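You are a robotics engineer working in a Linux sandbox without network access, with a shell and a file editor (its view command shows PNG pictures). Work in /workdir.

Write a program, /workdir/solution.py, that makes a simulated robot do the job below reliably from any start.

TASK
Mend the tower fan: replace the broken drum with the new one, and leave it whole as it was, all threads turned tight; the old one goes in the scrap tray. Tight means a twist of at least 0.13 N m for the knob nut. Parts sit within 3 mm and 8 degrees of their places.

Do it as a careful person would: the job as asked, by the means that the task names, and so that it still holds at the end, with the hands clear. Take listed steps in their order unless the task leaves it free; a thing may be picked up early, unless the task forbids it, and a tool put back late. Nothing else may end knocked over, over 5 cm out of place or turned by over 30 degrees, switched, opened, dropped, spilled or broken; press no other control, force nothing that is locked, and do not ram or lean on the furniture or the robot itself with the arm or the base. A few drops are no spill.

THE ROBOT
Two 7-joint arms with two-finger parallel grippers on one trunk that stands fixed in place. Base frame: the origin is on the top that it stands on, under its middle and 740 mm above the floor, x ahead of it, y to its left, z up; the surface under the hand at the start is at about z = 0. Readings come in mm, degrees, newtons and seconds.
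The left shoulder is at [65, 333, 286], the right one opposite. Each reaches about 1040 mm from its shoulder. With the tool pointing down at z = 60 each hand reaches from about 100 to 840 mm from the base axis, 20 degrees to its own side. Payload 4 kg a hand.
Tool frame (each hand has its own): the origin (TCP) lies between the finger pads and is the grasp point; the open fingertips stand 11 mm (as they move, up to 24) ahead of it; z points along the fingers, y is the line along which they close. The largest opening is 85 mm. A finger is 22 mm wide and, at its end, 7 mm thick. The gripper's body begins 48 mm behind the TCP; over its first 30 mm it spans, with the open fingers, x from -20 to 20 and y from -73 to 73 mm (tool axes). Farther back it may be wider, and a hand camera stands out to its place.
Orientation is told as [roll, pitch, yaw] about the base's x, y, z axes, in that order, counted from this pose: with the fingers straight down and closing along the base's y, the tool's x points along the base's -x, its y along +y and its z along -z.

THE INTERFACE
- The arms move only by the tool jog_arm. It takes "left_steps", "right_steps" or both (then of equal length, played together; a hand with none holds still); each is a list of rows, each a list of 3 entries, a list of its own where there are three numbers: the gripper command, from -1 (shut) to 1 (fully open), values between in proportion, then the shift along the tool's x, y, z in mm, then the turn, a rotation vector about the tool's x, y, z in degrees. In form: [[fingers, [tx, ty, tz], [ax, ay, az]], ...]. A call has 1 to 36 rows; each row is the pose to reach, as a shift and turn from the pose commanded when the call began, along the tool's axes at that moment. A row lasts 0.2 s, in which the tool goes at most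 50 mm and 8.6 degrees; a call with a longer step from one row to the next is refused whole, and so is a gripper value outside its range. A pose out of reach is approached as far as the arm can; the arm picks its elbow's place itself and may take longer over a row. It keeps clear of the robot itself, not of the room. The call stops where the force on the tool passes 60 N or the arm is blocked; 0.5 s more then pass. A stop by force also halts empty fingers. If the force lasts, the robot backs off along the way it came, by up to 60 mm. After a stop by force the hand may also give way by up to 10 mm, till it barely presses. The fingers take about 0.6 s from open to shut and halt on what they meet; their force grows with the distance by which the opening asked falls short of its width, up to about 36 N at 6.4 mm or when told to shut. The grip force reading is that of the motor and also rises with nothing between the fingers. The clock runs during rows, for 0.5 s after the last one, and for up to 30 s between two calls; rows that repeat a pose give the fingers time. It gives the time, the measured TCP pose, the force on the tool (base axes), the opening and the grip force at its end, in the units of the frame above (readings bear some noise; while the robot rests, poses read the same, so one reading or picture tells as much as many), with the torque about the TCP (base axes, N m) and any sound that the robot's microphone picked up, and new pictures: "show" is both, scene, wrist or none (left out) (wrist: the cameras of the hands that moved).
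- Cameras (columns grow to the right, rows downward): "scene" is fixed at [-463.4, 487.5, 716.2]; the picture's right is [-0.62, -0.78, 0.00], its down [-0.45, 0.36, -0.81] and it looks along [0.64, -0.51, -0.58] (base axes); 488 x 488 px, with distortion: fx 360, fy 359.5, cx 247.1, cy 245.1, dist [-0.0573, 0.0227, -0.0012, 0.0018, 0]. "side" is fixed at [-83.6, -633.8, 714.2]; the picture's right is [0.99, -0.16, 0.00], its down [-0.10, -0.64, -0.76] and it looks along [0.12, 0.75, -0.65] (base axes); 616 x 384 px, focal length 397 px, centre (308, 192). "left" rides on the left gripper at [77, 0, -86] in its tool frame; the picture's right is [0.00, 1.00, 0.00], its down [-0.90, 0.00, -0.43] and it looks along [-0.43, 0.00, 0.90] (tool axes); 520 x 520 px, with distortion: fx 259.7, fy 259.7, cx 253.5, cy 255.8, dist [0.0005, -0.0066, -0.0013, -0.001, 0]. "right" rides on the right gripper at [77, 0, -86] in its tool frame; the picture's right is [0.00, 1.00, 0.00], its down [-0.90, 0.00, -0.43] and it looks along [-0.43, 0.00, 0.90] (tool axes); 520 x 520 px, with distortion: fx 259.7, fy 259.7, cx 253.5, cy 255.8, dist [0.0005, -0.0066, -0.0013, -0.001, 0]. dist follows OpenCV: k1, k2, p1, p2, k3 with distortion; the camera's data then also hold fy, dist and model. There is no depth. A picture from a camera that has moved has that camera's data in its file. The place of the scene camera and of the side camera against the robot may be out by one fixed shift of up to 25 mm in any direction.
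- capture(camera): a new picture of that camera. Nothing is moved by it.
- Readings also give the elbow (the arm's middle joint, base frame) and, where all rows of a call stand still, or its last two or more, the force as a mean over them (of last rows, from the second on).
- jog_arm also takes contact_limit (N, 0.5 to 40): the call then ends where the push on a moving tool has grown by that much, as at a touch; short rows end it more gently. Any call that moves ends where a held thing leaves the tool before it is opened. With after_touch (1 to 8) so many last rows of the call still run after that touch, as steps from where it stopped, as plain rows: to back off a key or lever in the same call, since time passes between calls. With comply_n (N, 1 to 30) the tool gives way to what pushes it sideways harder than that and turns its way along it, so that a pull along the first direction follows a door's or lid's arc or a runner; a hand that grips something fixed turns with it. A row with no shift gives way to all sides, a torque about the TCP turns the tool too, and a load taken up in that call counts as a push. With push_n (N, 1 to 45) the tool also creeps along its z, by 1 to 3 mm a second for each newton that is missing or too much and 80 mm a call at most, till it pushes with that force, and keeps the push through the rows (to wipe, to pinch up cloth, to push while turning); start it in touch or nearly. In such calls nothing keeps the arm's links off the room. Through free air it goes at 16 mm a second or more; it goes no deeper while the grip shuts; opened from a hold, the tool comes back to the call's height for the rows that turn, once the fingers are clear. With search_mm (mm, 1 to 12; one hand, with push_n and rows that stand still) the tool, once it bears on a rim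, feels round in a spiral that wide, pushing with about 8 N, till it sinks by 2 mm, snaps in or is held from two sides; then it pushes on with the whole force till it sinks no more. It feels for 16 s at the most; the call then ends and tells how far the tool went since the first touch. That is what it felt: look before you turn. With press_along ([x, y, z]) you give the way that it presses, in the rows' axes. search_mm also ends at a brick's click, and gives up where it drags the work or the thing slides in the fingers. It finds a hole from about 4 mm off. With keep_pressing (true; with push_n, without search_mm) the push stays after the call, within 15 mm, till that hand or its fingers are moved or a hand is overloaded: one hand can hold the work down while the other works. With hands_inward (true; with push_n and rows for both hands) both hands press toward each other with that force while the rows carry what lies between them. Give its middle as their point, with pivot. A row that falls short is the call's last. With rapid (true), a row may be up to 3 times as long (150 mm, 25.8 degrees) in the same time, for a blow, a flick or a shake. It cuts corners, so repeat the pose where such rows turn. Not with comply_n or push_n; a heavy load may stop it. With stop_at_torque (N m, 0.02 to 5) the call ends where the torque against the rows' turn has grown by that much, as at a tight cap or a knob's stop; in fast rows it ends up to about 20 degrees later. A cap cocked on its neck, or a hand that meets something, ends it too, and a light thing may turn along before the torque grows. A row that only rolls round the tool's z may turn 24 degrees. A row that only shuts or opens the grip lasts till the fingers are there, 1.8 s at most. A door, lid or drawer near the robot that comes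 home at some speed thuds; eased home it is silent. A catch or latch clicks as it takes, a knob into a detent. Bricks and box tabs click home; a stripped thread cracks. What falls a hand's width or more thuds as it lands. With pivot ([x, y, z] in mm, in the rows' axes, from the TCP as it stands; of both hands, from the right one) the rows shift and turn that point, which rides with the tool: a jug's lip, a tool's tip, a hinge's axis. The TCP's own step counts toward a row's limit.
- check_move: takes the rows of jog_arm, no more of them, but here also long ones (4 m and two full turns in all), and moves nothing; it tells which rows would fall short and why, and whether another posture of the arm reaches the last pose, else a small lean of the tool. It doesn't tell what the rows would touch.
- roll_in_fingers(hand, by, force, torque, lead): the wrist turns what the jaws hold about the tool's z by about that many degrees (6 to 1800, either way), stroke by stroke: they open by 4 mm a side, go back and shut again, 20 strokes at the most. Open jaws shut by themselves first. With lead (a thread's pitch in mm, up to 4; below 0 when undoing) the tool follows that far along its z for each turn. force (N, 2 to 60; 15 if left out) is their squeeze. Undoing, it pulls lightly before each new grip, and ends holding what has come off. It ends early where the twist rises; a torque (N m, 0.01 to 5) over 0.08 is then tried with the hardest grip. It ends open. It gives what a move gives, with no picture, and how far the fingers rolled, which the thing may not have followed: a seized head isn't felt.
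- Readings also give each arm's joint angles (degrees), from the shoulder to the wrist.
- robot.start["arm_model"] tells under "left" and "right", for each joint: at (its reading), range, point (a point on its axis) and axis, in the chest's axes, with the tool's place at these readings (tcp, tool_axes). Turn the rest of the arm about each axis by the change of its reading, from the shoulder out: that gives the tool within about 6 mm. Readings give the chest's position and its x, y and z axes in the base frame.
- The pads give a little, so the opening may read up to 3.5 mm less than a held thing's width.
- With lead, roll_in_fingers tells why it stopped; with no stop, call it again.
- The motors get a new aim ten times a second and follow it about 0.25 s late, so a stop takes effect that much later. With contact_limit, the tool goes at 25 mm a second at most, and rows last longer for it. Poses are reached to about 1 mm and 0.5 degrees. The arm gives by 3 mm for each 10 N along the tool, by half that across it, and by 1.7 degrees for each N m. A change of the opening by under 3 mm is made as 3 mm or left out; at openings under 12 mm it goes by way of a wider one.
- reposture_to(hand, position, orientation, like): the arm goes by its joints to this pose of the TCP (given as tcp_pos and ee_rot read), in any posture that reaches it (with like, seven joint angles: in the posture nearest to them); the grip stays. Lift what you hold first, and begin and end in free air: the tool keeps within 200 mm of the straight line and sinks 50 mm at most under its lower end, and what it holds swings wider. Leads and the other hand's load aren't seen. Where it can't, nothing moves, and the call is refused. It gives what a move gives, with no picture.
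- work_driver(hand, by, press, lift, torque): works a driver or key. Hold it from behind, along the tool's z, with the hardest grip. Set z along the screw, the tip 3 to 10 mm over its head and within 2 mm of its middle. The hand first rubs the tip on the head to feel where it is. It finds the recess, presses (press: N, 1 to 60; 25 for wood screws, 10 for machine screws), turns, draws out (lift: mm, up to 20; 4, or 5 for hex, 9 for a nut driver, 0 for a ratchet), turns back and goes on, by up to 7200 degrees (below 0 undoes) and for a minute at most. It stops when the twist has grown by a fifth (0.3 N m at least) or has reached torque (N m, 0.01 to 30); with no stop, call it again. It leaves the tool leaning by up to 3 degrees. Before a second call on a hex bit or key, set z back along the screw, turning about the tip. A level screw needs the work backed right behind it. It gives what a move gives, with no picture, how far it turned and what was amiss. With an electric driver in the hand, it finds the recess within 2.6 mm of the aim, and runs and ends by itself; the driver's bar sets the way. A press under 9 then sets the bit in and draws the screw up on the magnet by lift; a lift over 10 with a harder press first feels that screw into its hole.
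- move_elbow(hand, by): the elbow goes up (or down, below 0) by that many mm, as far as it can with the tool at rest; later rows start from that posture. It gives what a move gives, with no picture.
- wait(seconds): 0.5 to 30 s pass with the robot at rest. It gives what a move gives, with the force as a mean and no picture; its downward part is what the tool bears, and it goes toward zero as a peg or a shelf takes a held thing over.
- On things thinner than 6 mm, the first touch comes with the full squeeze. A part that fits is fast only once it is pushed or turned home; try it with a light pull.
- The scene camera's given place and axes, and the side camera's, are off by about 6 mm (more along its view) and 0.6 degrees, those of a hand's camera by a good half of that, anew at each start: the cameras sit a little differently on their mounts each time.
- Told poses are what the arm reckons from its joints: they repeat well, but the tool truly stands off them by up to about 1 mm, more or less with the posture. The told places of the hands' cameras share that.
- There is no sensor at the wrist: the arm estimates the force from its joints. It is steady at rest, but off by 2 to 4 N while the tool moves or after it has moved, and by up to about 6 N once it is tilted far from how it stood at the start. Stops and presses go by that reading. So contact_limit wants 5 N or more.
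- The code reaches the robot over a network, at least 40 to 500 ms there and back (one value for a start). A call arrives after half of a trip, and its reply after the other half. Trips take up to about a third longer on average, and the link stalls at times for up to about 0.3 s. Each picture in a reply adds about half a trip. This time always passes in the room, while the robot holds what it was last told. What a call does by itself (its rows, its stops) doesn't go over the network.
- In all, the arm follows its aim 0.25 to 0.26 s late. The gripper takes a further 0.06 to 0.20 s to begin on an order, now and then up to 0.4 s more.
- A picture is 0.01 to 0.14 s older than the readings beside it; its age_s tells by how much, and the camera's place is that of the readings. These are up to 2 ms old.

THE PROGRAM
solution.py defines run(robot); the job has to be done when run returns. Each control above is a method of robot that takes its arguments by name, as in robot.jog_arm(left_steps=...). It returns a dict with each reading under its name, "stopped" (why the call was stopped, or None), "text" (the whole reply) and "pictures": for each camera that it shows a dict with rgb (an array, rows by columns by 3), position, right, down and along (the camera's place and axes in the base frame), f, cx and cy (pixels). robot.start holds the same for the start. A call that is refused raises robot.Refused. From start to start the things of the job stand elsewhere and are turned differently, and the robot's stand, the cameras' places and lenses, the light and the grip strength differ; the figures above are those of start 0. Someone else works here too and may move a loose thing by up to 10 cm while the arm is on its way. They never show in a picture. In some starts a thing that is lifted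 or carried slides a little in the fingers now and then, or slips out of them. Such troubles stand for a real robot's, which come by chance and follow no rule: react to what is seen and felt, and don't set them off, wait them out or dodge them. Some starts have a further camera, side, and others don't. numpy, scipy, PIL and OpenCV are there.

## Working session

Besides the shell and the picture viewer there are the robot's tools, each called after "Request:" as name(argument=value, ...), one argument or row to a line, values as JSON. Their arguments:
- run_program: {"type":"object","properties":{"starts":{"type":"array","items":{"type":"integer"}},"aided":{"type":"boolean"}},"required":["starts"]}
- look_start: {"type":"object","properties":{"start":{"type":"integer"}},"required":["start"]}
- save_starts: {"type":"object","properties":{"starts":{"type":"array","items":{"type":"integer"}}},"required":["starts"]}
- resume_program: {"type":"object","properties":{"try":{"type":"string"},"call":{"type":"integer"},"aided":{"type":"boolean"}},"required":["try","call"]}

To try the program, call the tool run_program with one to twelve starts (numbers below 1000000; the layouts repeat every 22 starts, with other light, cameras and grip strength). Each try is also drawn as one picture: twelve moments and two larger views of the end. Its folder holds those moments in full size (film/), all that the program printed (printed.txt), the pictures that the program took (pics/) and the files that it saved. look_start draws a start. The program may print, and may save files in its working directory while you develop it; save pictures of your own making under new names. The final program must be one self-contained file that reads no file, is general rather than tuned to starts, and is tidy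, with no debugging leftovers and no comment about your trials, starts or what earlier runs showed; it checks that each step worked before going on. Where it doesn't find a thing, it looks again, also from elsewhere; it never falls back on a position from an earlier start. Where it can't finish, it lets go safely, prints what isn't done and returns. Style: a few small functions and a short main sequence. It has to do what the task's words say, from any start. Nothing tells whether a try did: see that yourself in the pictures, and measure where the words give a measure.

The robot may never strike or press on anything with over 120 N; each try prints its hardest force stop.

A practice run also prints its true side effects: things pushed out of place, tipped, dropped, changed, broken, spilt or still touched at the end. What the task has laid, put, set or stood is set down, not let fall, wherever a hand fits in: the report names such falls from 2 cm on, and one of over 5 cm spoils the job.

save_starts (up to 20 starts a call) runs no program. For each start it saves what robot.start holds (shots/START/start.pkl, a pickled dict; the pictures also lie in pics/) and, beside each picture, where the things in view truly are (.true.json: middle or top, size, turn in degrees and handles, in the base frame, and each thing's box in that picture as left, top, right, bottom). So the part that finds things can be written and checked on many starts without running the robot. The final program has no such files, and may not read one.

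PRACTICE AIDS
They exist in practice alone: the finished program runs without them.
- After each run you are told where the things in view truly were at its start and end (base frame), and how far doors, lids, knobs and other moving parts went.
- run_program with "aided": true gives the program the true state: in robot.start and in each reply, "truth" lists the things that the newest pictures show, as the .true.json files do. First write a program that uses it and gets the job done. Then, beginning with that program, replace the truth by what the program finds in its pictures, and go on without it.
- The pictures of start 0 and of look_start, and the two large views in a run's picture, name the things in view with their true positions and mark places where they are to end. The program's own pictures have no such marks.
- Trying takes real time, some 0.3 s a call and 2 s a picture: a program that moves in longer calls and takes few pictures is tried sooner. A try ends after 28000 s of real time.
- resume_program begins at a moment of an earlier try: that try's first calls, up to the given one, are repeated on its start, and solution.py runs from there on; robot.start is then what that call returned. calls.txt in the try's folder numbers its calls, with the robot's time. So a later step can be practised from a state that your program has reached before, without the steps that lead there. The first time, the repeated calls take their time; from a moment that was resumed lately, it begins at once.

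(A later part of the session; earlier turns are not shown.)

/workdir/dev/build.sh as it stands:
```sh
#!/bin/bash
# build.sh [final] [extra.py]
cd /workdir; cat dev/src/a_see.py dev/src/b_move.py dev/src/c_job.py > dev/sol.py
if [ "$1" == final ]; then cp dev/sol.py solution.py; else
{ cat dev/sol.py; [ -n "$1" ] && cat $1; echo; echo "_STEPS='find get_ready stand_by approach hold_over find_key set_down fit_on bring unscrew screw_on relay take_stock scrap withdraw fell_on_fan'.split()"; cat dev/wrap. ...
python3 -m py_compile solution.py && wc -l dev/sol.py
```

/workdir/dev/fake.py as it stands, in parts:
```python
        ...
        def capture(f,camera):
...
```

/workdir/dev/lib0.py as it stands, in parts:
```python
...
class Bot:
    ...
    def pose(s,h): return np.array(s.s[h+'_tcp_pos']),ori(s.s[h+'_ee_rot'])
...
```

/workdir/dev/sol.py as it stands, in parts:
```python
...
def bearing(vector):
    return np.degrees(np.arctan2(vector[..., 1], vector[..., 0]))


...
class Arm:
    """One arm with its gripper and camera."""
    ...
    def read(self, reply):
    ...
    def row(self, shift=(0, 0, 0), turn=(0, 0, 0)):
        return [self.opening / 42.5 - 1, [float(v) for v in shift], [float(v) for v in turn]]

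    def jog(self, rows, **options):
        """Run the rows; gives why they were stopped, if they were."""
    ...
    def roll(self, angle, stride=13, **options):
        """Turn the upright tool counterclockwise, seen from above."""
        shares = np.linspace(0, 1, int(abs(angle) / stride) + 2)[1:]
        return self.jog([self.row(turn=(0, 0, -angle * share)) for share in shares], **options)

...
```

Request:
run_program(
  starts=[59,60,64,57,65,54,44,47,50,52,55,61],
  aided=true,
)

```text
start 59: the program ran to its end; ended at 582 s after 321 calls; force stops 0; side effects: none; picture: runs/019_start59/film.png
truly, at the start (base frame, mm): tower fan foot middle [231.0, 73.0, 74.0], turned -95.0 degrees; drum middle [86.0, 120.0, 45.0], turned 171.0 degrees; louvre sleeve middle [231.0, 73.0, 75.0], turned -95.0 degrees; top plate middle [231.0, 73.0, 131.0], turned -95.0 degrees; knob nut middle [231.0, 73.0, 147.0], turned -95.0 degrees; broken drum middle [231.0, 73.0, 76.0], turned -95.0 degrees; scrap tray top [50.0, -163.0, 4.0], turned -84.0 degrees; tower fan leaflet middle [414.0, 306.0, 133.0], turned -90.0 degrees; blower drum carton middle [450.0, -270.0, 55.0], turned -88.0 degrees
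truly, at the end (base frame, mm): tower fan foot middle [230.0, 74.0, 74.0], turned -93.0 degrees; drum middle [230.0, 75.0, 76.0], turned 178.0 degrees; louvre sleeve middle [229.0, 74.0, 75.0], turned -92.0 degrees; top plate middle [229.0, 74.0, 131.0], turned -93.0 degrees; knob nut middle [230.0, 74.0, 147.0], turned 130.0 degrees; broken drum middle [53.0, -161.0, 49.0], turned 136.0 degrees; scrap tray top [50.0, -163.0, 4.0], turned -84.0 degrees; blower drum carton middle [450.0, -270.0, 55.0], turned -88.0 degrees; scrap tray middle [50.0, -163.0, 14.0], turned -84.0 degrees; tower fan leaflet middle [414.0, 306.0, 133.0], turned -90.0 degrees
Trouble: the knob nut isn't between the fingers
Trouble: the knob nut isn't where it was

start 60: the program ran to its end; ended at 627 s after 294 calls; force stops 0; side effects: none; picture: runs/019_start60/film.png
truly, at the start (base frame, mm): tower fan foot middle [214.0, 76.0, 74.0], turned -106.0 degrees; drum middle [95.0, 201.0, 45.0], turned -176.0 degrees; louvre sleeve middle [214.0, 76.0, 75.0], turned -106.0 degrees; top plate middle [214.0, 76.0, 131.0], turned -106.0 degrees; knob nut middle [214.0, 76.0, 147.0], turned -106.0 degrees; broken drum middle [214.0, 76.0, 76.0], turned -106.0 degrees; scrap tray top [205.0, -119.0, 4.0], turned 133.0 degrees; tower fan leaflet middle [522.0, 94.0, 133.0], turned -89.0 degrees; scrap tray middle [205.0, -119.0, 14.0], turned 133.0 degrees; blower drum carton middle [500.0, -320.0, 55.0], turned -88.0 degrees
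truly, at the end (base frame, mm): tower fan foot middle [217.0, 83.0, 74.0], turned -119.0 degrees; drum middle [218.0, 84.0, 76.0], turned 155.0 degrees; louvre sleeve middle [217.0, 84.0, 75.0], turned -119.0 degrees; top plate middle [217.0, 84.0, 131.0], turned -120.0 degrees; knob nut middle [217.0, 83.0, 147.0], turned 60.0 degrees; broken drum middle [206.0, -118.0, 49.0], turned -117.0 degrees; scrap tray top [205.0, -119.0, 4.0], turned 133.0 degrees; scrap tray middle [205.0, -119.0, 14.0], turned 133.0 degrees

start 64: the program ran to its end; ended at 666 s after 405 calls; force stops 0; side effects: none; picture: runs/019_start64/film.png
truly, at the start (base frame, mm): tower fan foot middle [102.0, 169.0, 74.0], turned -20.0 degrees; drum middle [105.0, 34.0, 45.0], turned 14.0 degrees; louvre sleeve middle [102.0, 169.0, 75.0], turned -20.0 degrees; top plate middle [102.0, 169.0, 131.0], turned -20.0 degrees; knob nut middle [102.0, 169.0, 147.0], turned -20.0 degrees; broken drum middle [102.0, 169.0, 76.0], turned -20.0 degrees; scrap tray top [195.0, -202.0, 4.0], turned -112.0 degrees; tower fan leaflet middle [428.0, 209.0, 133.0], turned -102.0 degrees; scrap tray middle [195.0, -202.0, 14.0], turned -112.0 degrees
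truly, at the end (base frame, mm): tower fan foot middle [102.0, 171.0, 74.0], turned -18.0 degrees; drum middle [102.0, 171.0, 76.0], turned 16.0 degrees; louvre sleeve middle [101.0, 171.0, 75.0], turned -19.0 degrees; top plate middle [101.0, 171.0, 131.0], turned -17.0 degrees; knob nut middle [102.0, 171.0, 147.0], turned 179.0 degrees; broken drum middle [193.0, -201.0, 49.0], turned -12.0 degrees; scrap tray top [195.0, -202.0, 4.0], turned -112.0 degrees; scrap tray middle [195.0, -202.0, 14.0], turned -112.0 degrees; tower fan leaflet middle [428.0, 209.0, 133.0], turned -102.0 degrees

start 57: the program ran to its end; ended at 770 s after 390 calls; force stops 0; side effects: none; picture: runs/019_start57/film.png
truly, at the start (base frame, mm): tower fan foot middle [321.0, -248.0, 74.0], turned -28.0 degrees; drum middle [187.0, -312.0, 45.0], turned 82.0 degrees; louvre sleeve middle [321.0, -248.0, 75.0], turned -28.0 degrees; top plate middle [321.0, -248.0, 131.0], turned -28.0 degrees; knob nut middle [321.0, -248.0, 147.0], turned -28.0 degrees; broken drum middle [321.0, -248.0, 76.0], turned -28.0 degrees; scrap tray top [260.0, -516.0, 4.0], turned -142.0 degrees; tower fan leaflet middle [520.0, -195.0, 133.0], turned -89.0 degrees; blower drum carton middle [500.0, -720.0, 55.0], turned -88.0 degrees; scrap tray middle [260.0, -516.0, 14.0], turned -142.0 degrees
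truly, at the end (base frame, mm): tower fan foot middle [323.0, -250.0, 74.0], turned -23.0 degrees; drum middle [323.0, -249.0, 76.0], turned 99.0 degrees; louvre sleeve middle [322.0, -250.0, 75.0], turned -25.0 degrees; top plate middle [322.0, -250.0, 131.0], turned -24.0 degrees; knob nut middle [323.0, -250.0, 147.0], turned 155.0 degrees; broken drum middle [262.0, -517.0, 49.0], turned -137.0 degrees; scrap tray top [260.0, -516.0, 4.0], turned -142.0 degrees; tower fan leaflet middle [520.0, -195.0, 133.0], turned -89.0 degrees
Trouble: the new drum is not to be found
Trouble: the new drum is not to be found

start 65: the program ran to its end; ended at 471 s after 280 calls; force stops 3, the hardest at 60 N; side effects: none; picture: runs/019_start65/film.png
truly, at the start (base frame, mm): tower fan foot middle [149.0, 218.0, 74.0], turned -76.0 degrees; drum middle [307.0, 44.0, 45.0], turned -144.0 degrees; louvre sleeve middle [149.0, 218.0, 75.0], turned -76.0 degrees; top plate middle [149.0, 218.0, 131.0], turned -76.0 degrees; knob nut middle [149.0, 218.0, 147.0], turned -76.0 degrees; broken drum middle [149.0, 218.0, 76.0], turned -76.0 degrees; scrap tray top [66.0, -161.0, 4.0], turned -79.0 degrees; tower fan leaflet middle [426.0, 334.0, 133.0], turned -78.0 degrees; blower drum carton middle [450.0, -270.0, 55.0], turned -88.0 degrees
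truly, at the end (base frame, mm): tower fan foot middle [148.0, 218.0, 74.0], turned -76.0 degrees; drum middle [307.0, 44.0, 45.0], turned -144.0 degrees; louvre sleeve middle [150.0, -25.0, 53.0], turned -84.0 degrees; top plate middle [177.0, 76.0, 7.0], turned -81.0 degrees; knob nut middle [26.0, 149.0, 9.0], turned -174.0 degrees; broken drum middle [348.0, -209.0, 21.0], turned 176.0 degrees; scrap tray top [65.0, -161.0, 4.0], turned -79.0 degrees; blower drum carton middle [469.0, -276.0, 55.0], turned -90.0 degrees; scrap tray middle [65.0, -161.0, 14.0], turned -79.0 degrees
Trouble: the broken drum has slipped out of the fingers
Trouble: the fingers meet something at the broken drum
Trouble: the fingers meet something at the broken drum
Trouble: the fingers meet something at the broken drum
Trouble: the fingers meet something at the broken drum
Trouble: the right hand was held up: stopped in row 15 (right hand): the force on the tool passed its limit at 60 N (the readings are from after the stop); the commanded pose is now the measured one
Not done: scrap the broken drum, put on the new drum, put back the sleeve, put back the top plate, screw the knob nut tight, check the scrap tray

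start 54: the program ran to its end; ended at 709 s after 384 calls; force stops 0; side effects: none; picture: runs/019_start54/film.png
truly, at the start (base frame, mm): tower fan foot middle [192.0, -202.0, 74.0], turned -36.0 degrees; drum middle [227.0, -377.0, 45.0], turned 25.0 degrees; louvre sleeve middle [192.0, -202.0, 75.0], turned -36.0 degrees; top plate middle [192.0, -202.0, 131.0], turned -36.0 degrees; knob nut middle [192.0, -202.0, 147.0], turned -36.0 degrees; broken drum middle [192.0, -202.0, 76.0], turned -36.0 degrees; scrap tray top [33.0, -544.0, 4.0], turned -112.0 degrees; tower fan leaflet middle [510.0, -263.0, 133.0], turned -93.0 degrees; blower drum carton middle [500.0, -720.0, 55.0], turned -88.0 degrees
truly, at the end (base frame, mm): tower fan foot middle [194.0, -203.0, 74.0], turned -36.0 degrees; drum middle [194.0, -202.0, 76.0], turned 67.0 degrees; louvre sleeve middle [194.0, -203.0, 75.0], turned -36.0 degrees; top plate middle [195.0, -203.0, 131.0], turned -36.0 degrees; knob nut middle [194.0, -203.0, 147.0], turned 162.0 degrees; broken drum middle [33.0, -549.0, 49.0], turned -142.0 degrees; scrap tray top [33.0, -544.0, 4.0], turned -112.0 degrees; blower drum carton middle [500.0, -720.0, 55.0], turned -88.0 degrees; tower fan leaflet middle [510.0, -263.0, 133.0], turned -93.0 degrees; scrap tray middle [33.0, -544.0, 14.0], turned -112.0 degrees
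Trouble: the sleeve isn't between the fingers
Trouble: the scrap tray isn't where it was

start 44: the program ran to its end; ended at 598 s after 307 calls; force stops 0; side effects: none; picture: runs/019_start44/film.png
truly, at the start (base frame, mm): tower fan foot middle [159.0, 67.0, 74.0], turned -62.0 degrees; drum middle [112.0, 232.0, 45.0], turned -49.0 degrees; louvre sleeve middle [159.0, 67.0, 75.0], turned -62.0 degrees; top plate middle [159.0, 67.0, 131.0], turned -62.0 degrees; knob nut middle [159.0, 67.0, 147.0], turned -62.0 degrees; broken drum middle [159.0, 67.0, 76.0], turned -62.0 degrees; scrap tray top [31.0, -187.0, 4.0], turned -79.0 degrees; tower fan leaflet middle [393.0, 262.0, 133.0], turned -74.0 degrees; blower drum carton middle [450.0, -320.0, 55.0], turned -88.0 degrees
truly, at the end (base frame, mm): tower fan foot middle [159.0, 68.0, 74.0], turned -59.0 degrees; drum middle [160.0, 68.0, 76.0], turned -58.0 degrees; louvre sleeve middle [159.0, 67.0, 75.0], turned -58.0 degrees; top plate middle [160.0, 67.0, 131.0], turned -59.0 degrees; knob nut middle [159.0, 68.0, 147.0], turned 148.0 degrees; broken drum middle [32.0, -187.0, 49.0], turned -169.0 degrees; scrap tray top [31.0, -187.0, 4.0], turned -79.0 degrees; scrap tray middle [31.0, -187.0, 14.0], turned -79.0 degrees

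start 47: the program ran to its end; ended at 744 s after 402 calls; force stops 0; side effects: none; picture: runs/019_start47/film.png
truly, at the start (base frame, mm): tower fan foot middle [233.0, -200.0, 74.0], turned -23.0 degrees; drum middle [49.0, -152.0, 45.0], turned 145.0 degrees; louvre sleeve middle [233.0, -200.0, 75.0], turned -23.0 degrees; top plate middle [233.0, -200.0, 131.0], turned -23.0 degrees; knob nut middle [233.0, -200.0, 147.0], turned -23.0 degrees; broken drum middle [233.0, -200.0, 76.0], turned -23.0 degrees; scrap tray top [363.0, -390.0, 4.0], turned 171.0 degrees; tower fan leaflet middle [395.0, -86.0, 133.0], turned -49.0 degrees; scrap tray middle [363.0, -390.0, 14.0], turned 171.0 degrees; blower drum carton middle [721.0, -297.0, 55.0], turned -43.0 degrees
truly, at the end (base frame, mm): tower fan foot middle [232.0, -201.0, 74.0], turned -7.0 degrees; drum middle [231.0, -201.0, 76.0], turned 168.0 degrees; louvre sleeve middle [231.0, -201.0, 75.0], turned -6.0 degrees; top plate middle [231.0, -201.0, 131.0], turned -15.0 degrees; knob nut middle [232.0, -201.0, 147.0], turned -161.0 degrees; broken drum middle [361.0, -390.0, 49.0], turned -139.0 degrees; scrap tray top [363.0, -390.0, 4.0], turned 171.0 degrees; tower fan leaflet middle [395.0, -86.0, 133.0], turned -49.0 degrees
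Trouble: the new drum is not to be found
Trouble: the new drum doesn't go home
Trouble: the fan isn't where it was

start 50: the program ran to its end; ended at 570 s after 289 calls; force stops 0; side effects: none; picture: runs/019_start50/film.png
truly, at the start (base frame, mm): tower fan foot middle [141.0, -31.0, 74.0], turned 114.0 degrees; drum middle [11.0, -160.0, 45.0], turned 74.0 degrees; louvre sleeve middle [141.0, -31.0, 75.0], turned 114.0 degrees; top plate middle [141.0, -31.0, 131.0], turned 114.0 degrees; knob nut middle [141.0, -31.0, 147.0], turned 114.0 degrees; scrap tray top [157.0, 151.0, 4.0], turned 101.0 degrees; scrap tray middle [157.0, 151.0, 14.0], turned 101.0 degrees
truly, at the end (base frame, mm): tower fan foot middle [142.0, -30.0, 74.0], turned 113.0 degrees; drum middle [141.0, -29.0, 76.0], turned 67.0 degrees; louvre sleeve middle [141.0, -30.0, 75.0], turned 113.0 degrees; top plate middle [141.0, -30.0, 131.0], turned 113.0 degrees; knob nut middle [142.0, -30.0, 147.0], turned -38.0 degrees; broken drum middle [173.0, 130.0, 49.0], turned 171.0 degrees; scrap tray top [157.0, 151.0, 4.0], turned 101.0 degrees; scrap tray middle [157.0, 151.0, 14.0], turned 101.0 degrees; tower fan leaflet middle [-244.0, -139.0, 133.0], turned 85.0 degrees

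start 52: the program ran to its end; ended at 865 s after 464 calls; force stops 0; side effects: none; picture: runs/019_start52/film.png
truly, at the start (base frame, mm): tower fan foot middle [20.0, 174.0, 74.0], turned -26.0 degrees; drum middle [183.0, 160.0, 45.0], turned 169.0 degrees; louvre sleeve middle [20.0, 174.0, 75.0], turned -26.0 degrees; top plate middle [20.0, 174.0, 131.0], turned -26.0 degrees; knob nut middle [20.0, 174.0, 147.0], turned -26.0 degrees; scrap tray top [206.0, -147.0, 4.0], turned -76.0 degrees; tower fan leaflet middle [440.0, 206.0, 133.0], turned -109.0 degrees; scrap tray middle [206.0, -147.0, 14.0], turned -76.0 degrees
truly, at the end (base frame, mm): tower fan foot middle [18.0, 176.0, 74.0], turned -17.0 degrees; drum middle [19.0, 176.0, 76.0], turned -168.0 degrees; louvre sleeve middle [18.0, 176.0, 75.0], turned -18.0 degrees; top plate middle [18.0, 176.0, 131.0], turned -8.0 degrees; knob nut middle [18.0, 176.0, 147.0], turned -12.0 degrees; broken drum middle [218.0, -144.0, 49.0], turned -56.0 degrees; scrap tray top [206.0, -147.0, 4.0], turned -76.0 degrees; scrap tray middle [206.0, -147.0, 14.0], turned -76.0 degrees
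Trouble: the top plate has slipped out of the fingers

start 55: the program ran to its end; ended at 608 s after 321 calls; force stops 0; side effects: none; picture: runs/019_start55/film.png
truly, at the start (base frame, mm): tower fan foot middle [86.0, -91.0, 74.0], turned -30.0 degrees; drum middle [186.0, -181.0, 45.0], turned 158.0 degrees; louvre sleeve middle [86.0, -91.0, 75.0], turned -30.0 degrees; top plate middle [86.0, -91.0, 131.0], turned -30.0 degrees; knob nut middle [86.0, -91.0, 147.0], turned -30.0 degrees; broken drum middle [86.0, -91.0, 76.0], turned -30.0 degrees; scrap tray top [395.0, -453.0, 4.0], turned -16.0 degrees; scrap tray middle [395.0, -453.0, 14.0], turned -16.0 degrees; tower fan leaflet middle [230.0, 29.0, 133.0], turned -45.0 degrees; blower drum carton middle [721.0, -297.0, 55.0], turned -43.0 degrees
truly, at the end (base frame, mm): tower fan foot middle [90.0, -86.0, 74.0], turned 170.0 degrees; drum middle [90.0, -87.0, 76.0], turned 149.0 degrees; louvre sleeve middle [90.0, -86.0, 75.0], turned 171.0 degrees; top plate middle [90.0, -86.0, 131.0], turned 171.0 degrees; knob nut middle [90.0, -86.0, 147.0], turned -43.0 degrees; broken drum middle [396.0, -454.0, 49.0], turned 164.0 degrees; scrap tray top [395.0, -453.0, 4.0], turned -16.0 degrees; scrap tray middle [395.0, -453.0, 14.0], turned -16.0 degrees; tower fan leaflet middle [230.0, 29.0, 133.0], turned -45.0 degrees; blower drum carton middle [721.0, -297.0, 55.0], turned -43.0 degrees
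Trouble: the fan isn't where it was

start 61: the program ran to its end; ended at 578 s after 298 calls; force stops 0; side effects: none; picture: runs/019_start61/film.png
truly, at the start (base frame, mm): tower fan foot middle [226.0, 71.0, 74.0], turned -96.0 degrees; drum middle [72.0, 221.0, 45.0], turned -9.0 degrees; louvre sleeve middle [226.0, 71.0, 75.0], turned -96.0 degrees; top plate middle [226.0, 71.0, 131.0], turned -96.0 degrees; knob nut middle [226.0, 71.0, 147.0], turned -96.0 degrees; broken drum middle [226.0, 71.0, 76.0], turned -96.0 degrees; scrap tray top [112.0, -158.0, 4.0], turned -61.0 degrees; tower fan leaflet middle [420.0, 230.0, 133.0], turned -97.0 degrees; blower drum carton middle [500.0, -320.0, 55.0], turned -88.0 degrees
truly, at the end (base frame, mm): tower fan foot middle [226.0, 71.0, 74.0], turned -97.0 degrees; drum middle [226.0, 70.0, 76.0], turned -25.0 degrees; louvre sleeve middle [227.0, 71.0, 75.0], turned -97.0 degrees; top plate middle [227.0, 71.0, 131.0], turned -97.0 degrees; knob nut middle [226.0, 71.0, 147.0], turned 112.0 degrees; broken drum middle [113.0, -159.0, 49.0], turned 149.0 degrees; scrap tray top [112.0, -158.0, 4.0], turned -61.0 degrees; blower drum carton middle [500.0, -320.0, 55.0], turned -88.0 degrees; scrap tray middle [112.0, -158.0, 14.0], turned -61.0 degrees; tower fan leaflet middle [420.0, 230.0, 133.0], turned -97.0 degrees
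```

```bash
cd /workdir; grep -nE "sight fan|holds|TROUBLE|> screw_on|> unscrew" runs/019_start55/log.txt | cut -c1-150 | tail -12; W=170 dev/lg 019 55 400 | grep -A70 "> screw_on" | grep -E "push_n|holds|lower" | cut -c1-190 | head -40
```

```text
207: 253.9 #126 = sight fan True [88.5, -86.7, 0.0] y83.6 t0.0 TRUE [89.0, -87.0] z0.0 y174.0 t0 cpu 0.1
243: 285.5 #144 = sight fan True [87.7, -86.7, 0.0] y83.7 t0.0 TRUE [89.0, -87.0] z0.0 y174.0 t0 cpu 0.1
335: 358.4 #196 = sight fan True [89.1, -86.9, 0.0] y83.7 t0.0 TRUE [89.0, -87.0] z0.0 y174.0 t0 cpu 0.1
347: 370.2 #204 = sight fan True [88.3, -86.7, 0.0] y83.7 t0.0 TRUE [89.0, -87.0] z0.0 y174.0 t0 cpu 0.1
378: 394.0 #221 = sight fan True [88.7, -85.9, 0.0] y83.8 t0.0 TRUE [89.0, -87.0] z0.0 y174.0 t0 cpu 0.1
388: 404.4 #227 = sight fan True [88.6, -86.7, 0.0] y83.8 t0.0 TRUE [89.0, -86.0] z0.0 y174.0 t0 cpu 0.1
414: 421.1 #240 = sight fan True [88.5, -86.1, 0.0] y83.7 t0.0 TRUE [89.0, -86.0] z0.0 y174.0 t0 cpu 0.1
424: 427.6 #246 = sight fan True [88.6, -86.5, 0.0] y83.6 t0.0 TRUE [89.0, -87.0] z0.0 y174.0 t0 cpu 0.1
425: 427.6 #246 > screw_on
452: 443.7 #260 = sight fan True [89.2, -86.6, 0.0] y83.8 t0.0 TRUE [89.0, -87.0] z0.0 y174.0 t0 cpu 0.1
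508: 597.7 #313 = holds True undone -33 cpu 0.0
513: 600.6 #316 = sight fan True [89.4, -86.2, 0.0] y79.9 t0.0 TRUE [90.0, -86.0] z0.0 y170.0 t0 cpu 0.1
 448.5 #265 = lower knob nut 0.0
 455.2 #266 jog_ l 19 {'push_n': 9,'stop_at_torque': 0.3} ([0,0,0],[0,0,236]) -> [88.3,-86.3,171] [-0.1,-0.3,-62] F [-1.5,5.3,9] Tz 0.2 w 31.5 
 473.5 #272 jog_ l 24 {'push_n': 9,'stop_at_torque': 0.3} ([0,0,0],[0,0,300]) -> [89.5,-86.4,169.4] [0.3,-0.1,-61.8] F [-0.3,4,9.7] Tz 0.15 w 31.5 
 492.5 #278 jog_ l 24 {'push_n': 9,'stop_at_torque': 0.3} ([0,0,0],[0,0,300]) -> [89.1,-86.7,169.8] [-0.2,-0.1,-61.9] F [-0.8,3.6,12.2] Tz 0.18 w 31.9 
 513.5 #284 jog_ l 24 {'push_n': 9,'stop_at_torque': 0.3} ([0,0,0],[0,0,300]) -> [89.6,-86.7,168.8] [0.4,-0.1,-61.5] F [-0.2,0.6,10.4] Tz 0.16 w 31.5 
 533.2 #290 jog_ l 24 {'push_n': 9,'stop_at_torque': 0.3} ([0,0,0],[0,0,300]) -> [88.8,-86.5,167.9] [0.2,-0.1,-61.8] F [-0.8,4.1,9.3] Tz 0.11 w 31.5 
 551.8 #296 jog_ l 24 {'push_n': 9,'stop_at_torque': 0.3} ([0,0,0],[0,0,300]) -> [88.7,-86.4,167.1] [-0.1,-0.2,-61.8] F [-0.8,6.5,12] Tz 0.21 w 31.9 
 570.9 #302 jog_ l 34 {'push_n': 9,'stop_at_torque': 0.3} ([0,0,0],[0,0,200]) -> [90,-85.9,166.7] [0.3,-0.2,38.1] F [0.9,4.7,9.5] Tz 0.16 w 31.5 
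 574.9 #303 jog_ l 17 {'push_n': 9,'stop_at_torque': 0.3} ([0,0,0],[0,0,100]) -> [89.9,-86.8,166.5] [0.3,0,-61.9] F [-1.1,3.6,10] Tz 0.1 w 31.5 
```

```bash
cd /workdir; grep -E "sight fan|TROUBLE|> unscrew|comes_off" runs/019_start55/log.txt | cut -c1-130 | head -14; W=170 dev/lg 019 55 600 | grep -A75 "> unscrew" | grep -E "jog_|TROUBLE|comes" | cut -c1-170 | sed -n 5,22p
```

```text
  15.2 #11 = sight fan True [83.2, -93.0, 0.0] y60.1 t0.0 TRUE [86.0, -91.0] z0.0 y-30.0 t0 cpu 1.1
  26.2 #16 = sight fan True [83.3, -88.2, 0.0] y59.7 t0.0 TRUE [86.0, -91.0] z0.0 y-30.0 t0 cpu 0.1
  31.1 #19 = sight fan True [89.2, -87.5, 0.0] y60.1 t0.0 TRUE [86.0, -91.0] z0.0 y-30.0 t0 cpu 0.1
  35.5 #22 = sight fan True [87.8, -94.3, 0.0] y60.1 t0.0 TRUE [86.0, -91.0] z0.0 y-30.0 t0 cpu 0.1
  39.5 #25 = sight fan True [84.1, -93.1, 0.0] y59.8 t0.0 TRUE [86.0, -91.0] z0.0 y-30.0 t0 cpu 0.1
  39.5 #25 > unscrew
  42.4 #28 = sight fan True [86.7, -90.9, 0.0] y60.0 t0.0 TRUE [86.0, -91.0] z0.0 y-30.0 t0 cpu 0.1
 186.7 #81 = comes_off False undone 2398 cpu 0.3
 206.5 #90 = comes_off True undone 2160 cpu 0.3
 225.1 #105 = sight fan True [88.5, -86.9, 0.0] y83.6 t0.0 TRUE [89.0, -87.0] z0.0 y174.0 t0 cpu 1.8
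 225.1 #105 ! TROUBLE in approach the fan isn't where it was
 229.3 #108 = sight fan True [88.6, -86.6, 0.0] y83.6 t0.0 TRUE [89.0, -87.0] z0.0 y174.0 t0 cpu 0.0
 253.9 #126 = sight fan True [88.5, -86.7, 0.0] y83.6 t0.0 TRUE [89.0, -87.0] z0.0 y174.0 t0 cpu 0.1
 285.5 #144 = sight fan True [87.7, -86.7, 0.0] y83.7 t0.0 TRUE [89.0, -87.0] z0.0 y174.0 t0 cpu 0.1
 48.0 #33 jog_ l 1 ([0,0,0],[0,0,0]) -> [86.1,-91.3,165.8] [0.1,0.1,-61.9] F [-0.9,1.3,1] Tz 0.17 w 31.5 
 49.2 #34 jog_ l 3 {'push_n': 14} ([0,0,0],[0,0,0]) -> [85.9,-91.7,165.6] [0.2,0,-61.9] F [-1.3,3.3,14.9] Tz 0.0 w 31.5 
 57.7 #35 jog_ l 24 {'push_n': 14} ([0,0,0],[0,0,-300]) -> [85.7,-91.8,166.3] [0.1,-0.2,-122.1] F [-4.1,4.5,13.3] Tz 0.08 w 31.5 
 58.5 #36 jog_ l 1 ([-0,0,-8.7],[-0,0,-0]) -> [87.7,-89.7,166.7] [0,0.4,-121.9] F [-0.3,-1.1,-6.4] Tz 0.02 w 31.5 
 60.5 #37 jog_ l 1 ([0,0,0],[0,0,0]) -> [87.1,-89.5,166.2] [0,0.1,-122] F [-0.3,0,-2] Tz 0.11 w 45.1 
 65.9 #38 jog_ l 24 ([0,0,0],[0,0,300]) -> [86.6,-91.1,168.2] [-0.3,0,-61.8] F [0.4,1.4,0.4] Tz -0.04 w 45.1 
 66.7 #39 jog_ l 1 ([0.1,0.2,1.8],[-0,-0,0]) -> [87.1,-90.3,166.4] [0.4,0,-61.6] F [1.4,1.1,-1.2] Tz 0.19 w 45.1 
 68.8 #40 jog_ l 1 ([0,0,0],[0,0,0]) -> [87.5,-90.2,166.5] [0.4,0,-61.6] F [2.7,2.4,-0.4] Tz 0.19 w 31.5 
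 77.4 #41 jog_ l 24 {'push_n': 9} ([0,0,0],[0,0,-300]) -> [85.8,-90.7,167.3] [0.3,0.1,-122] F [0,3.4,11] Tz -0.05 w 31.5 
 78.2 #42 jog_ l 1 ([0,0,-5.9],[-0,0,-0]) -> [86.2,-90.2,167.5] [0.1,0.2,-121.9] F [-0.3,-0.3,-2.6] Tz -0.04 w 31.5 
 79.2 #43 jog_ l 1 ([0,0,0],[0,0,0]) -> [87.4,-90.9,168.6] [0.1,0.2,-121.9] F [0.5,0.4,0.1] Tz 0.06 w 45.6 
 84.5 #44 jog_ l 24 ([0,0,0],[0,0,300]) -> [87.3,-91,168.8] [0.1,-0.1,-61.7] F [-0.5,0.9,-0.6] Tz 0.04 w 45.6 
 85.3 #45 jog_ l 1 ([0,-0.3,1.3],[0,0,-0]) -> [86,-90.8,167.7] [0.1,-0.1,-61.5] F [-0.6,0.4,0.9] Tz -0.02 w 45.1 
 86.5 #46 jog_ l 1 ([0,0,0],[0,0,0]) -> [86.9,-90.4,167.3] [0.1,-0.1,-61.4] F [-0.6,1.5,0.7] Tz 0.11 w 31.9 
 95.0 #47 jog_ l 24 {'push_n': 9} ([0,0,0],[0,0,-300]) -> [85.4,-93.7,168.3] [-0.2,-0.4,-121.5] F [-1.9,-2.9,8.8] Tz 0.0 w 31.9 
 95.8 #48 jog_ l 1 ([-0,-0,-5.9],[0,-0,0]) -> [86.3,-92.2,168.6] [0.2,-0.2,-121.5] F [0.7,-3.2,-0.6] Tz -0.09 w 31.9 
 96.8 #49 jog_ l 1 ([0,0,0],[0,0,0]) -> [86.7,-90.3,168.7] [0.1,0.3,-121.5] F [-0.2,-0.2,-0.6] Tz 0.0 w 46.0 
 102.2 #50 jog_ l 24 ([0,0,0],[0,0,300]) -> [86.7,-90.9,168.6] [0.2,-0.1,-62] F [-1.8,0.1,0.4] Tz 0.07 w 46.0 
```

```bash
cd /workdir; for d in runs/01[6-9]_start*; do python3 - $d <<'E'
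import sys,re
L=open(sys.argv[1]+'/log.txt').read().split('\n'); y=[]; ph='a'; out={}
for l in L:
    if '> unscrew' in l: ph='b'
    if '> screw_on' in l: ph='c'
    m=re.search(r'sight fan .*TRUE \[(.*?), (.*?)\] z\S+ y(\S+)',l)
    if m: out.setdefault(ph,[]).append(float(m[3]))
    if '= holds' in l: ph='d'
w=lambda a:(a+180)%360-180
try:
    co=[re.search(r'undone (\S+)',l)[1] for l in L if 'holds' in l]
    print(sys.argv[1][5:].replace('_start',':'),'undo %+d'%w(out['b'][1]-out['b'][0]),'mid %+d'%w(out['c'][0]-out['b'][1]),'tight %+d'%w(out['d'][-1]-out['c'][0]),'u',*co,end=' | ')
except Exception as e: pass
E
done
```

```text
018:23 undo +1 mid +0 tight +1 u -44 | 018:24 undo +1 mid +0 tight -5 u -39 | 018:26 undo +1 mid +0 tight -1 u -23 | 018:27 undo +6 mid +0 tight +2 u -27 | 018:29 undo -1 mid +0 tight +1 u 340 -24 -35 -54 | 018:31 undo +4 mid +0 tight +0 u 973 -34 -52 | 018:34 undo +2 mid +0 tight +0 u -25 | 018:36 undo +0 mid +0 tight +0 u -45 | 018:40 undo +3 mid +0 tight +0 u 780 -32 | 019:44 undo +2 mid +0 tight +1 u -26 | 019:47 undo +0 mid +16 tight +0 u -42 | 019:50 undo +2 mid +0 tight -3 u -34 | 019:52 undo +8 mid +0 tight +1 u 1231 79 -50 | 019:54 undo +1 mid +0 tight -1 u -42 | 019:55 undo -156 mid +0 tight -4 u -33 | 019:57 undo +6 mid +0 tight -1 u 832 -34 -71 | 019:59 undo +7 mid +0 tight -5 u 316 -38 | 019:60 undo +2 mid +0 tight -15 u 1054 -29 -101 | 019:61 undo +0 mid +0 tight -1 u -27 | 019:64 undo +6 mid +0 tight -4 u 1039 125 -37 | 
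```

```bash
cd /workdir; sed -n 30,36p runs/019_start55/calls.txt | cut -c1-160; cat > dev/x1.py <<'E'


def run(robot):
    arm = Arm(robot, "left"); arm.opening = 0
    def yaw():
        t = {t["name"]: t for t in robot.capture(camera="left")["truth"]}
        return [(t[n]["yaw"], t[n]["centre"]) for n in ("tower fan foot", "top plate", "knob nut") if n in t]
    def say(s): print(s, arm.pose[:3, 3].round(1), arm.force, arm.torque[2], yaw())
    for p in (20, 30):
        arm.jog([arm.row()] * 4, push_n=p); say("push %d" % p)
    for k in range(6):
        arm.roll(10, 4, push_n=30); say("undo")
    for k in range(9):
        arm.roll(-10, 4, push_n=30); say("tight")
    arm.jog([arm.row()] * 4, push_n=42); say("push 42")
E
dev/build.sh dev/x1.py
```

```text
30 45.9 s jog_arm
31 46.6 s jog_arm
32 46.7 s capture
33 48.0 s jog_arm
34 49.2 s jog_arm
35 57.7 s jog_arm
36 58.5 s jog_arm
1160 dev/sol.py
```

Request:
resume_program(
  try="019_start55",
  call=33,
  aided=true,
)

```text
start 55: the program ran to its end; ended at 73 s after 36 calls; force stops 0; side effects: tw top is still touched; tw knob is still touched; picture: runs/020_start55/film.png
truly, at the start (base frame, mm): tower fan foot middle [86.0, -91.0, 74.0], turned -30.0 degrees; drum middle [186.0, -181.0, 45.0], turned 158.0 degrees; louvre sleeve middle [86.0, -91.0, 75.0], turned -30.0 degrees; top plate middle [86.0, -91.0, 131.0], turned -30.0 degrees; knob nut middle [86.0, -91.0, 147.0], turned -30.0 degrees; broken drum middle [86.0, -91.0, 76.0], turned -30.0 degrees; scrap tray top [395.0, -453.0, 4.0], turned -16.0 degrees; scrap tray middle [395.0, -453.0, 14.0], turned -16.0 degrees; tower fan leaflet middle [230.0, 29.0, 133.0], turned -45.0 degrees; blower drum carton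 middle [721.0, -297.0, 55.0], turned -43.0 degrees
truly, at the end (base frame, mm): tower fan foot middle [86.0, -92.0, 74.0], turned -30.0 degrees; drum middle [186.0, -181.0, 45.0], turned 158.0 degrees; louvre sleeve middle [86.0, -92.0, 75.0], turned -30.0 degrees; top plate middle [86.0, -92.0, 131.0], turned -30.0 degrees; knob nut middle [86.0, -92.0, 147.0], turned -57.0 degrees; broken drum middle [86.0, -92.0, 76.0], turned -30.0 degrees; scrap tray top [395.0, -453.0, 4.0], turned -16.0 degrees; tower fan leaflet middle [230.0, 29.0, 133.0], turned -45.0 degrees; scrap tray middle [395.0, -453.0, 14.0], turned -16.0 degrees
-1.1  5.2 20.8] 0.0 [(-30.0, [86.0, -91.0, 74.0]), (-30.0, [86.0, -91.0, 131.0]), (-30.0, [86.0, -91.0, 147.0])]
push 30 [ 86.1 -91.8 165.5] [-1.1  8.7 31.1] -0.02 [(-30.0, [86.0, -91.0, 74.0]), (-30.0, [86.0, -91.0, 131.0]), (-30.0, [86.0, -91.0, 147.0])]
undo [ 86.3 -91.7 165.2] [-1.4  8.7 30.3] -0.07 [(-30.0, [86.0, -91.0, 74.0]), (-30.0, [86.0, -91.0, 131.0]), (-20.0, [86.0, -91.0, 147.0])]
undo [ 86.4 -91.8 164.9] [-0.8  8.3 28.5] -0.11 [(-30.0, [86.0, -91.0, 74.0]), (-30.0, [86.0, -91.0, 131.0]), (-10.0, [86.0, -91.0, 147.0])]
undo [ 86.5 -91.8 164.7] [-1.1  9.1 29.4] 0.04 [(-30.0, [86.0, -91.0, 74.0]), (-29.0, [86.0, -91.0, 131.0]), (0.0, [86.0, -91.0, 147.0])]
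undo [ 86.6 -91.9 164.3] [-0.4  7.5 30.7] 0.15 [(-30.0, [86.0, -91.0, 74.0]), (-29.0, [86.0, -91.0, 131.0]), (10.0, [86.0, -91.0, 147.0])]
undo [ 86.7 -91.8 164.1] [-1.2  8.4 26.6] 0.06 [(-30.0, [86.0, -92.0, 74.0]), (-29.0, [86.0, -92.0, 131.0]), (20.0, [86.0, -92.0, 147.0])]
undo [ 86.8 -91.8 163.8] [-2.6  6.4 29.4] -0.05 [(-30.0, [86.0, -92.0, 74.0]), (-29.0, [86.0, -92.0, 131.0]), (30.0, [86.0, -92.0, 147.0])]
tight [ 86.5 -92.1 163.9] [-2.1  7.4 32.2] 0.09 [(-30.0, [86.0, -92.0, 74.0]), (-29.0, [86.0, -92.0, 131.0]), (20.0, [86.0, -92.0, 147.0])]
tight [ 86.5 -92.4 163.6] [-2.   8.7 31.2] 0.18 [(-30.0, [86.0, -92.0, 74.0]), (-29.0, [86.0, -92.0, 131.0]), (10.0, [86.0, -92.0, 147.0])]
tight [ 86.5 -92.5 163.4] [-3.7  7.  30.2] 0.16 [(-30.0, [86.0, -92.0, 74.0]), (-29.0, [86.0, -92.0, 131.0]), (0.0, [86.0, -92.0, 147.0])]
tight [ 86.3 -92.5 163.2] [-2.8  6.6 29.6] 0.2 [(-30.0, [86.0, -92.0, 74.0]), (-29.0, [86.0, -92.0, 131.0]), (-10.0, [86.0, -92.0, 147.0])]
tight [ 86.2 -92.7 162.9] [-1.4  6.7 30. ] 0.3 [(-30.0, [86.0, -92.0, 74.0]), (-30.0, [86.0, -92.0, 131.0]), (-20.0, [86.0, -92.0, 147.0])]
tight [ 86.3 -92.9 162.7] [-1.9  6.7 29.7] 0.45 [(-30.0, [86.0, -92.0, 74.0]), (-30.0, [86.0, -92.0, 131.0]), (-29.0, [86.0, -92.0, 147.0])]
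tight [ 86.4 -93.1 162.2] [-1.   7.8 30.1] 0.28 [(-30.0, [86.0, -92.0, 74.0]), (-30.0, [86.0, -92.0, 131.0]), (-38.0, [86.0, -92.0, 147.0])]
tight [ 86.3 -93.2 162.1] [-1.7  4.9 29.7] 0.4 [(-30.0, [86.0, -92.0, 74.0]), (-30.0, [86.0, -92.0, 131.0]), (-48.0, [86.0, -92.0, 147.0])]
tight [ 86.1 -93.3 162. ] [-2.1  4.5 30.4] 0.77 [(-30.0, [86.0, -92.0, 74.0]), (-30.0, [86.0, -92.0, 131.0]), (-57.0, [86.0, -92.0, 147.0])]
push 42 [ 86.1 -93.4 162. ] [-1.4  7.5 40.9] 0.62 [(-30.0, [86.0, -92.0, 74.0]), (-30.0, [86.0, -92.0, 131.0]), (-57.0, [86.0, -92.0, 147.0])]
```

```bash
cd /workdir; cat > dev/x1.py <<'E'


def run(robot):
    arm = Arm(robot, "left"); arm.opening = 0
    def say(s):
        t = {t["name"]: t for t in robot.capture(camera="left")["truth"]}
        print(s, round(bearing(arm.pose[:3, 1])), arm.torque[2], *[int(t[n]["yaw"]) for n in ("tower fan foot", "knob nut")], end=" | ")
    arm.jog([arm.row()] * 4, push_n=25); say("p")
    arm.roll(150, 8, push_n=25); say("undo")
    arm.roll(-130, 8, push_n=25); say("back")
    for k in range(16):
        arm.roll(-8, 4, push_n=40); say("")
E
dev/build.sh dev/x1.py
```

```text
1160 dev/sol.py
```

Request:
resume_program(
  try="019_start55",
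  call=33,
  aided=true,
)

```text
start 55: the program ran to its end; ended at 79 s after 38 calls; force stops 0; side effects: tw top is still touched; tw knob is still touched; tower fan leaflet is still touched; picture: runs/021_start55/film.png
truly, at the start (base frame, mm): tower fan foot middle [86.0, -91.0, 74.0], turned -30.0 degrees; drum middle [186.0, -181.0, 45.0], turned 158.0 degrees; louvre sleeve middle [86.0, -91.0, 75.0], turned -30.0 degrees; top plate middle [86.0, -91.0, 131.0], turned -30.0 degrees; knob nut middle [86.0, -91.0, 147.0], turned -30.0 degrees; broken drum middle [86.0, -91.0, 76.0], turned -30.0 degrees; scrap tray top [395.0, -453.0, 4.0], turned -16.0 degrees; scrap tray middle [395.0, -453.0, 14.0], turned -16.0 degrees; tower fan leaflet middle [230.0, 29.0, 133.0], turned -45.0 degrees; blower drum carton middle [721.0, -297.0, 55.0], turned -43.0 degrees
truly, at the end (base frame, mm): tower fan foot middle [85.0, -89.0, 74.0], turned -33.0 degrees; drum middle [186.0, -181.0, 45.0], turned 158.0 degrees; louvre sleeve middle [85.0, -89.0, 75.0], turned -34.0 degrees; top plate middle [85.0, -90.0, 131.0], turned -39.0 degrees; knob nut middle [85.0, -89.0, 147.0], turned -92.0 degrees; broken drum middle [85.0, -89.0, 76.0], turned -33.0 degrees; scrap tray top [395.0, -453.0, 4.0], turned -16.0 degrees; tower fan leaflet middle [214.0, 14.0, 145.0], turned -45.0 degrees; scrap tray middle [395.0, -453.0, 14.0], turned -16.0 degrees
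p 28 -0.03 -30 -30 | undo 178 0.13 -30 120 | back 48 0.07 -30 -10 |  40 0.26 -30 -16 |  32 0.32 -30 -24 |  25 0.67 -30 -32 |  17 0.57 -30 -40 |  9 0.64 -30 -47 |  1 0.83 -30 -55 |  -7 0.77 -30 -63 |  -15 0.94 -30 -70 |  -22 0.98 -30 -77 |  -30 0.99 -31 -83 |  -38 0.94 -31 -87 |  -47 0.87 -31 -88 |  -55 0.71 -31 -88 |  -61 0.05 -32 -92 |  -62 0.21 -33 -92 |  -62 0.46 -33 -92 |
```

```bash
cd /workdir; for d in runs/01[89]_start*; do python3 - $d <<'E'
import sys,re
L=open(sys.argv[1]+'/log.txt').read().split('\n')
for i,l in enumerate(L):
    if '= holds' in l: print(sys.argv[1][5:].replace('_start',':'),l.split('holds ')[1].split(' cpu')[0].replace('undone ',''),[float(re.search(r'Tz (\S+)',x)[1]) for x in L[i-4:i]],end='; ')
E
done; echo; grep -h "push_n': 9, 'stop" runs/01[89]_start*/log.txt | python3 -c "
import sys,re,numpy as np
a=np.array([float(re.search(r'Tz (\S+)',l)[1]) for l in sys.stdin if 'STOP' not in l]); print(len(a),np.percentile(a,[0,5,50,95,100]))"
```

```text
018:23 True -44 [-0.2, 0.29, 0.34, 0.16]; 018:24 True -39 [-0.19, 0.19, 0.32, 0.35]; 018:26 True -23 [-0.06, 0.3, 0.33, 0.35]; 018:27 True -27 [-0.05, 0.44, 0.46, 0.57]; 018:29 False 340 [0.06, -0.03, -0.08, -0.07]; 018:29 False -24 [-0.13, 0.06, 0.16, 0.17]; 018:29 False -35 [-0.16, 0.18, 0.14, 0.33]; 018:29 True -54 [-0.22, 0.45, 0.49, 0.34]; 018:31 False 973 [0.02, -0.11, 0.23, 0.09]; 018:31 False -34 [-0.04, 0.16, 0.19, 0.01]; 018:31 True -52 [-0.28, 0.34, 0.57, 0.37]; 018:34 True -25 [-0.05, 0.15, 0.42, 0.32]; 018:36 True -45 [-0.23, 0.18, 0.36, 0.34]; 018:40 False 780 [0.08, 0.01, 0.09, -0.11]; 018:40 True -32 [-0.1, 0.38, 0.33, 0.29]; 019:44 True -26 [0.25, 0.37, 0.56, 0.43]; 019:47 True -42 [0.35, 0.32, 0.35, 0.3]; 019:50 True -34 [0.42, 0.47, 0.57, 0.59]; 019:52 False 1231 [-0.03, 0.04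, 0.07, 0.02]; 019:52 False 79 [0.28, 0.24, 0.17, 0.13]; 019:52 True -50 [0.53, 0.29, 0.39, 0.34]; 019:54 True -42 [0.44, 0.48, 0.39, 0.43]; 019:55 True -33 [0.33, 0.55, 0.51, 0.43]; 019:57 False 832 [-0.05, -0.04, -0.06, -0.12]; 019:57 False -34 [0.25, 0.22, 0.19, 0.15]; 019:57 True -71 [0.41, 0.44, 0.44, 0.47]; 019:59 False 316 [0.08, -0.05, -0.02, -0.09]; 019:59 True -38 [0.33, 0.28, 0.28, 0.29]; 019:60 False 1054 [0.04, 0.08, -0.07, 0.12]; 019:60 False -29 [0.0, 0.14, 0.13, 0.26]; 019:60 True -101 [0.3, 0.58, 0.57, 0.61]; 019:61 True -27 [0.33, 0.22, 0.32, 0.27]; 019:64 False 1039 [0.07, 0.06, 0.07, 0.17]; 019:64 False 125 [0.17, 0.13, 0.1, 0.11]; 019:64 True -37 [0.46, 0.52, 0.44, 0.5]; 
189 [-0.29 -0.17  0.02  0.19  0.28]
```

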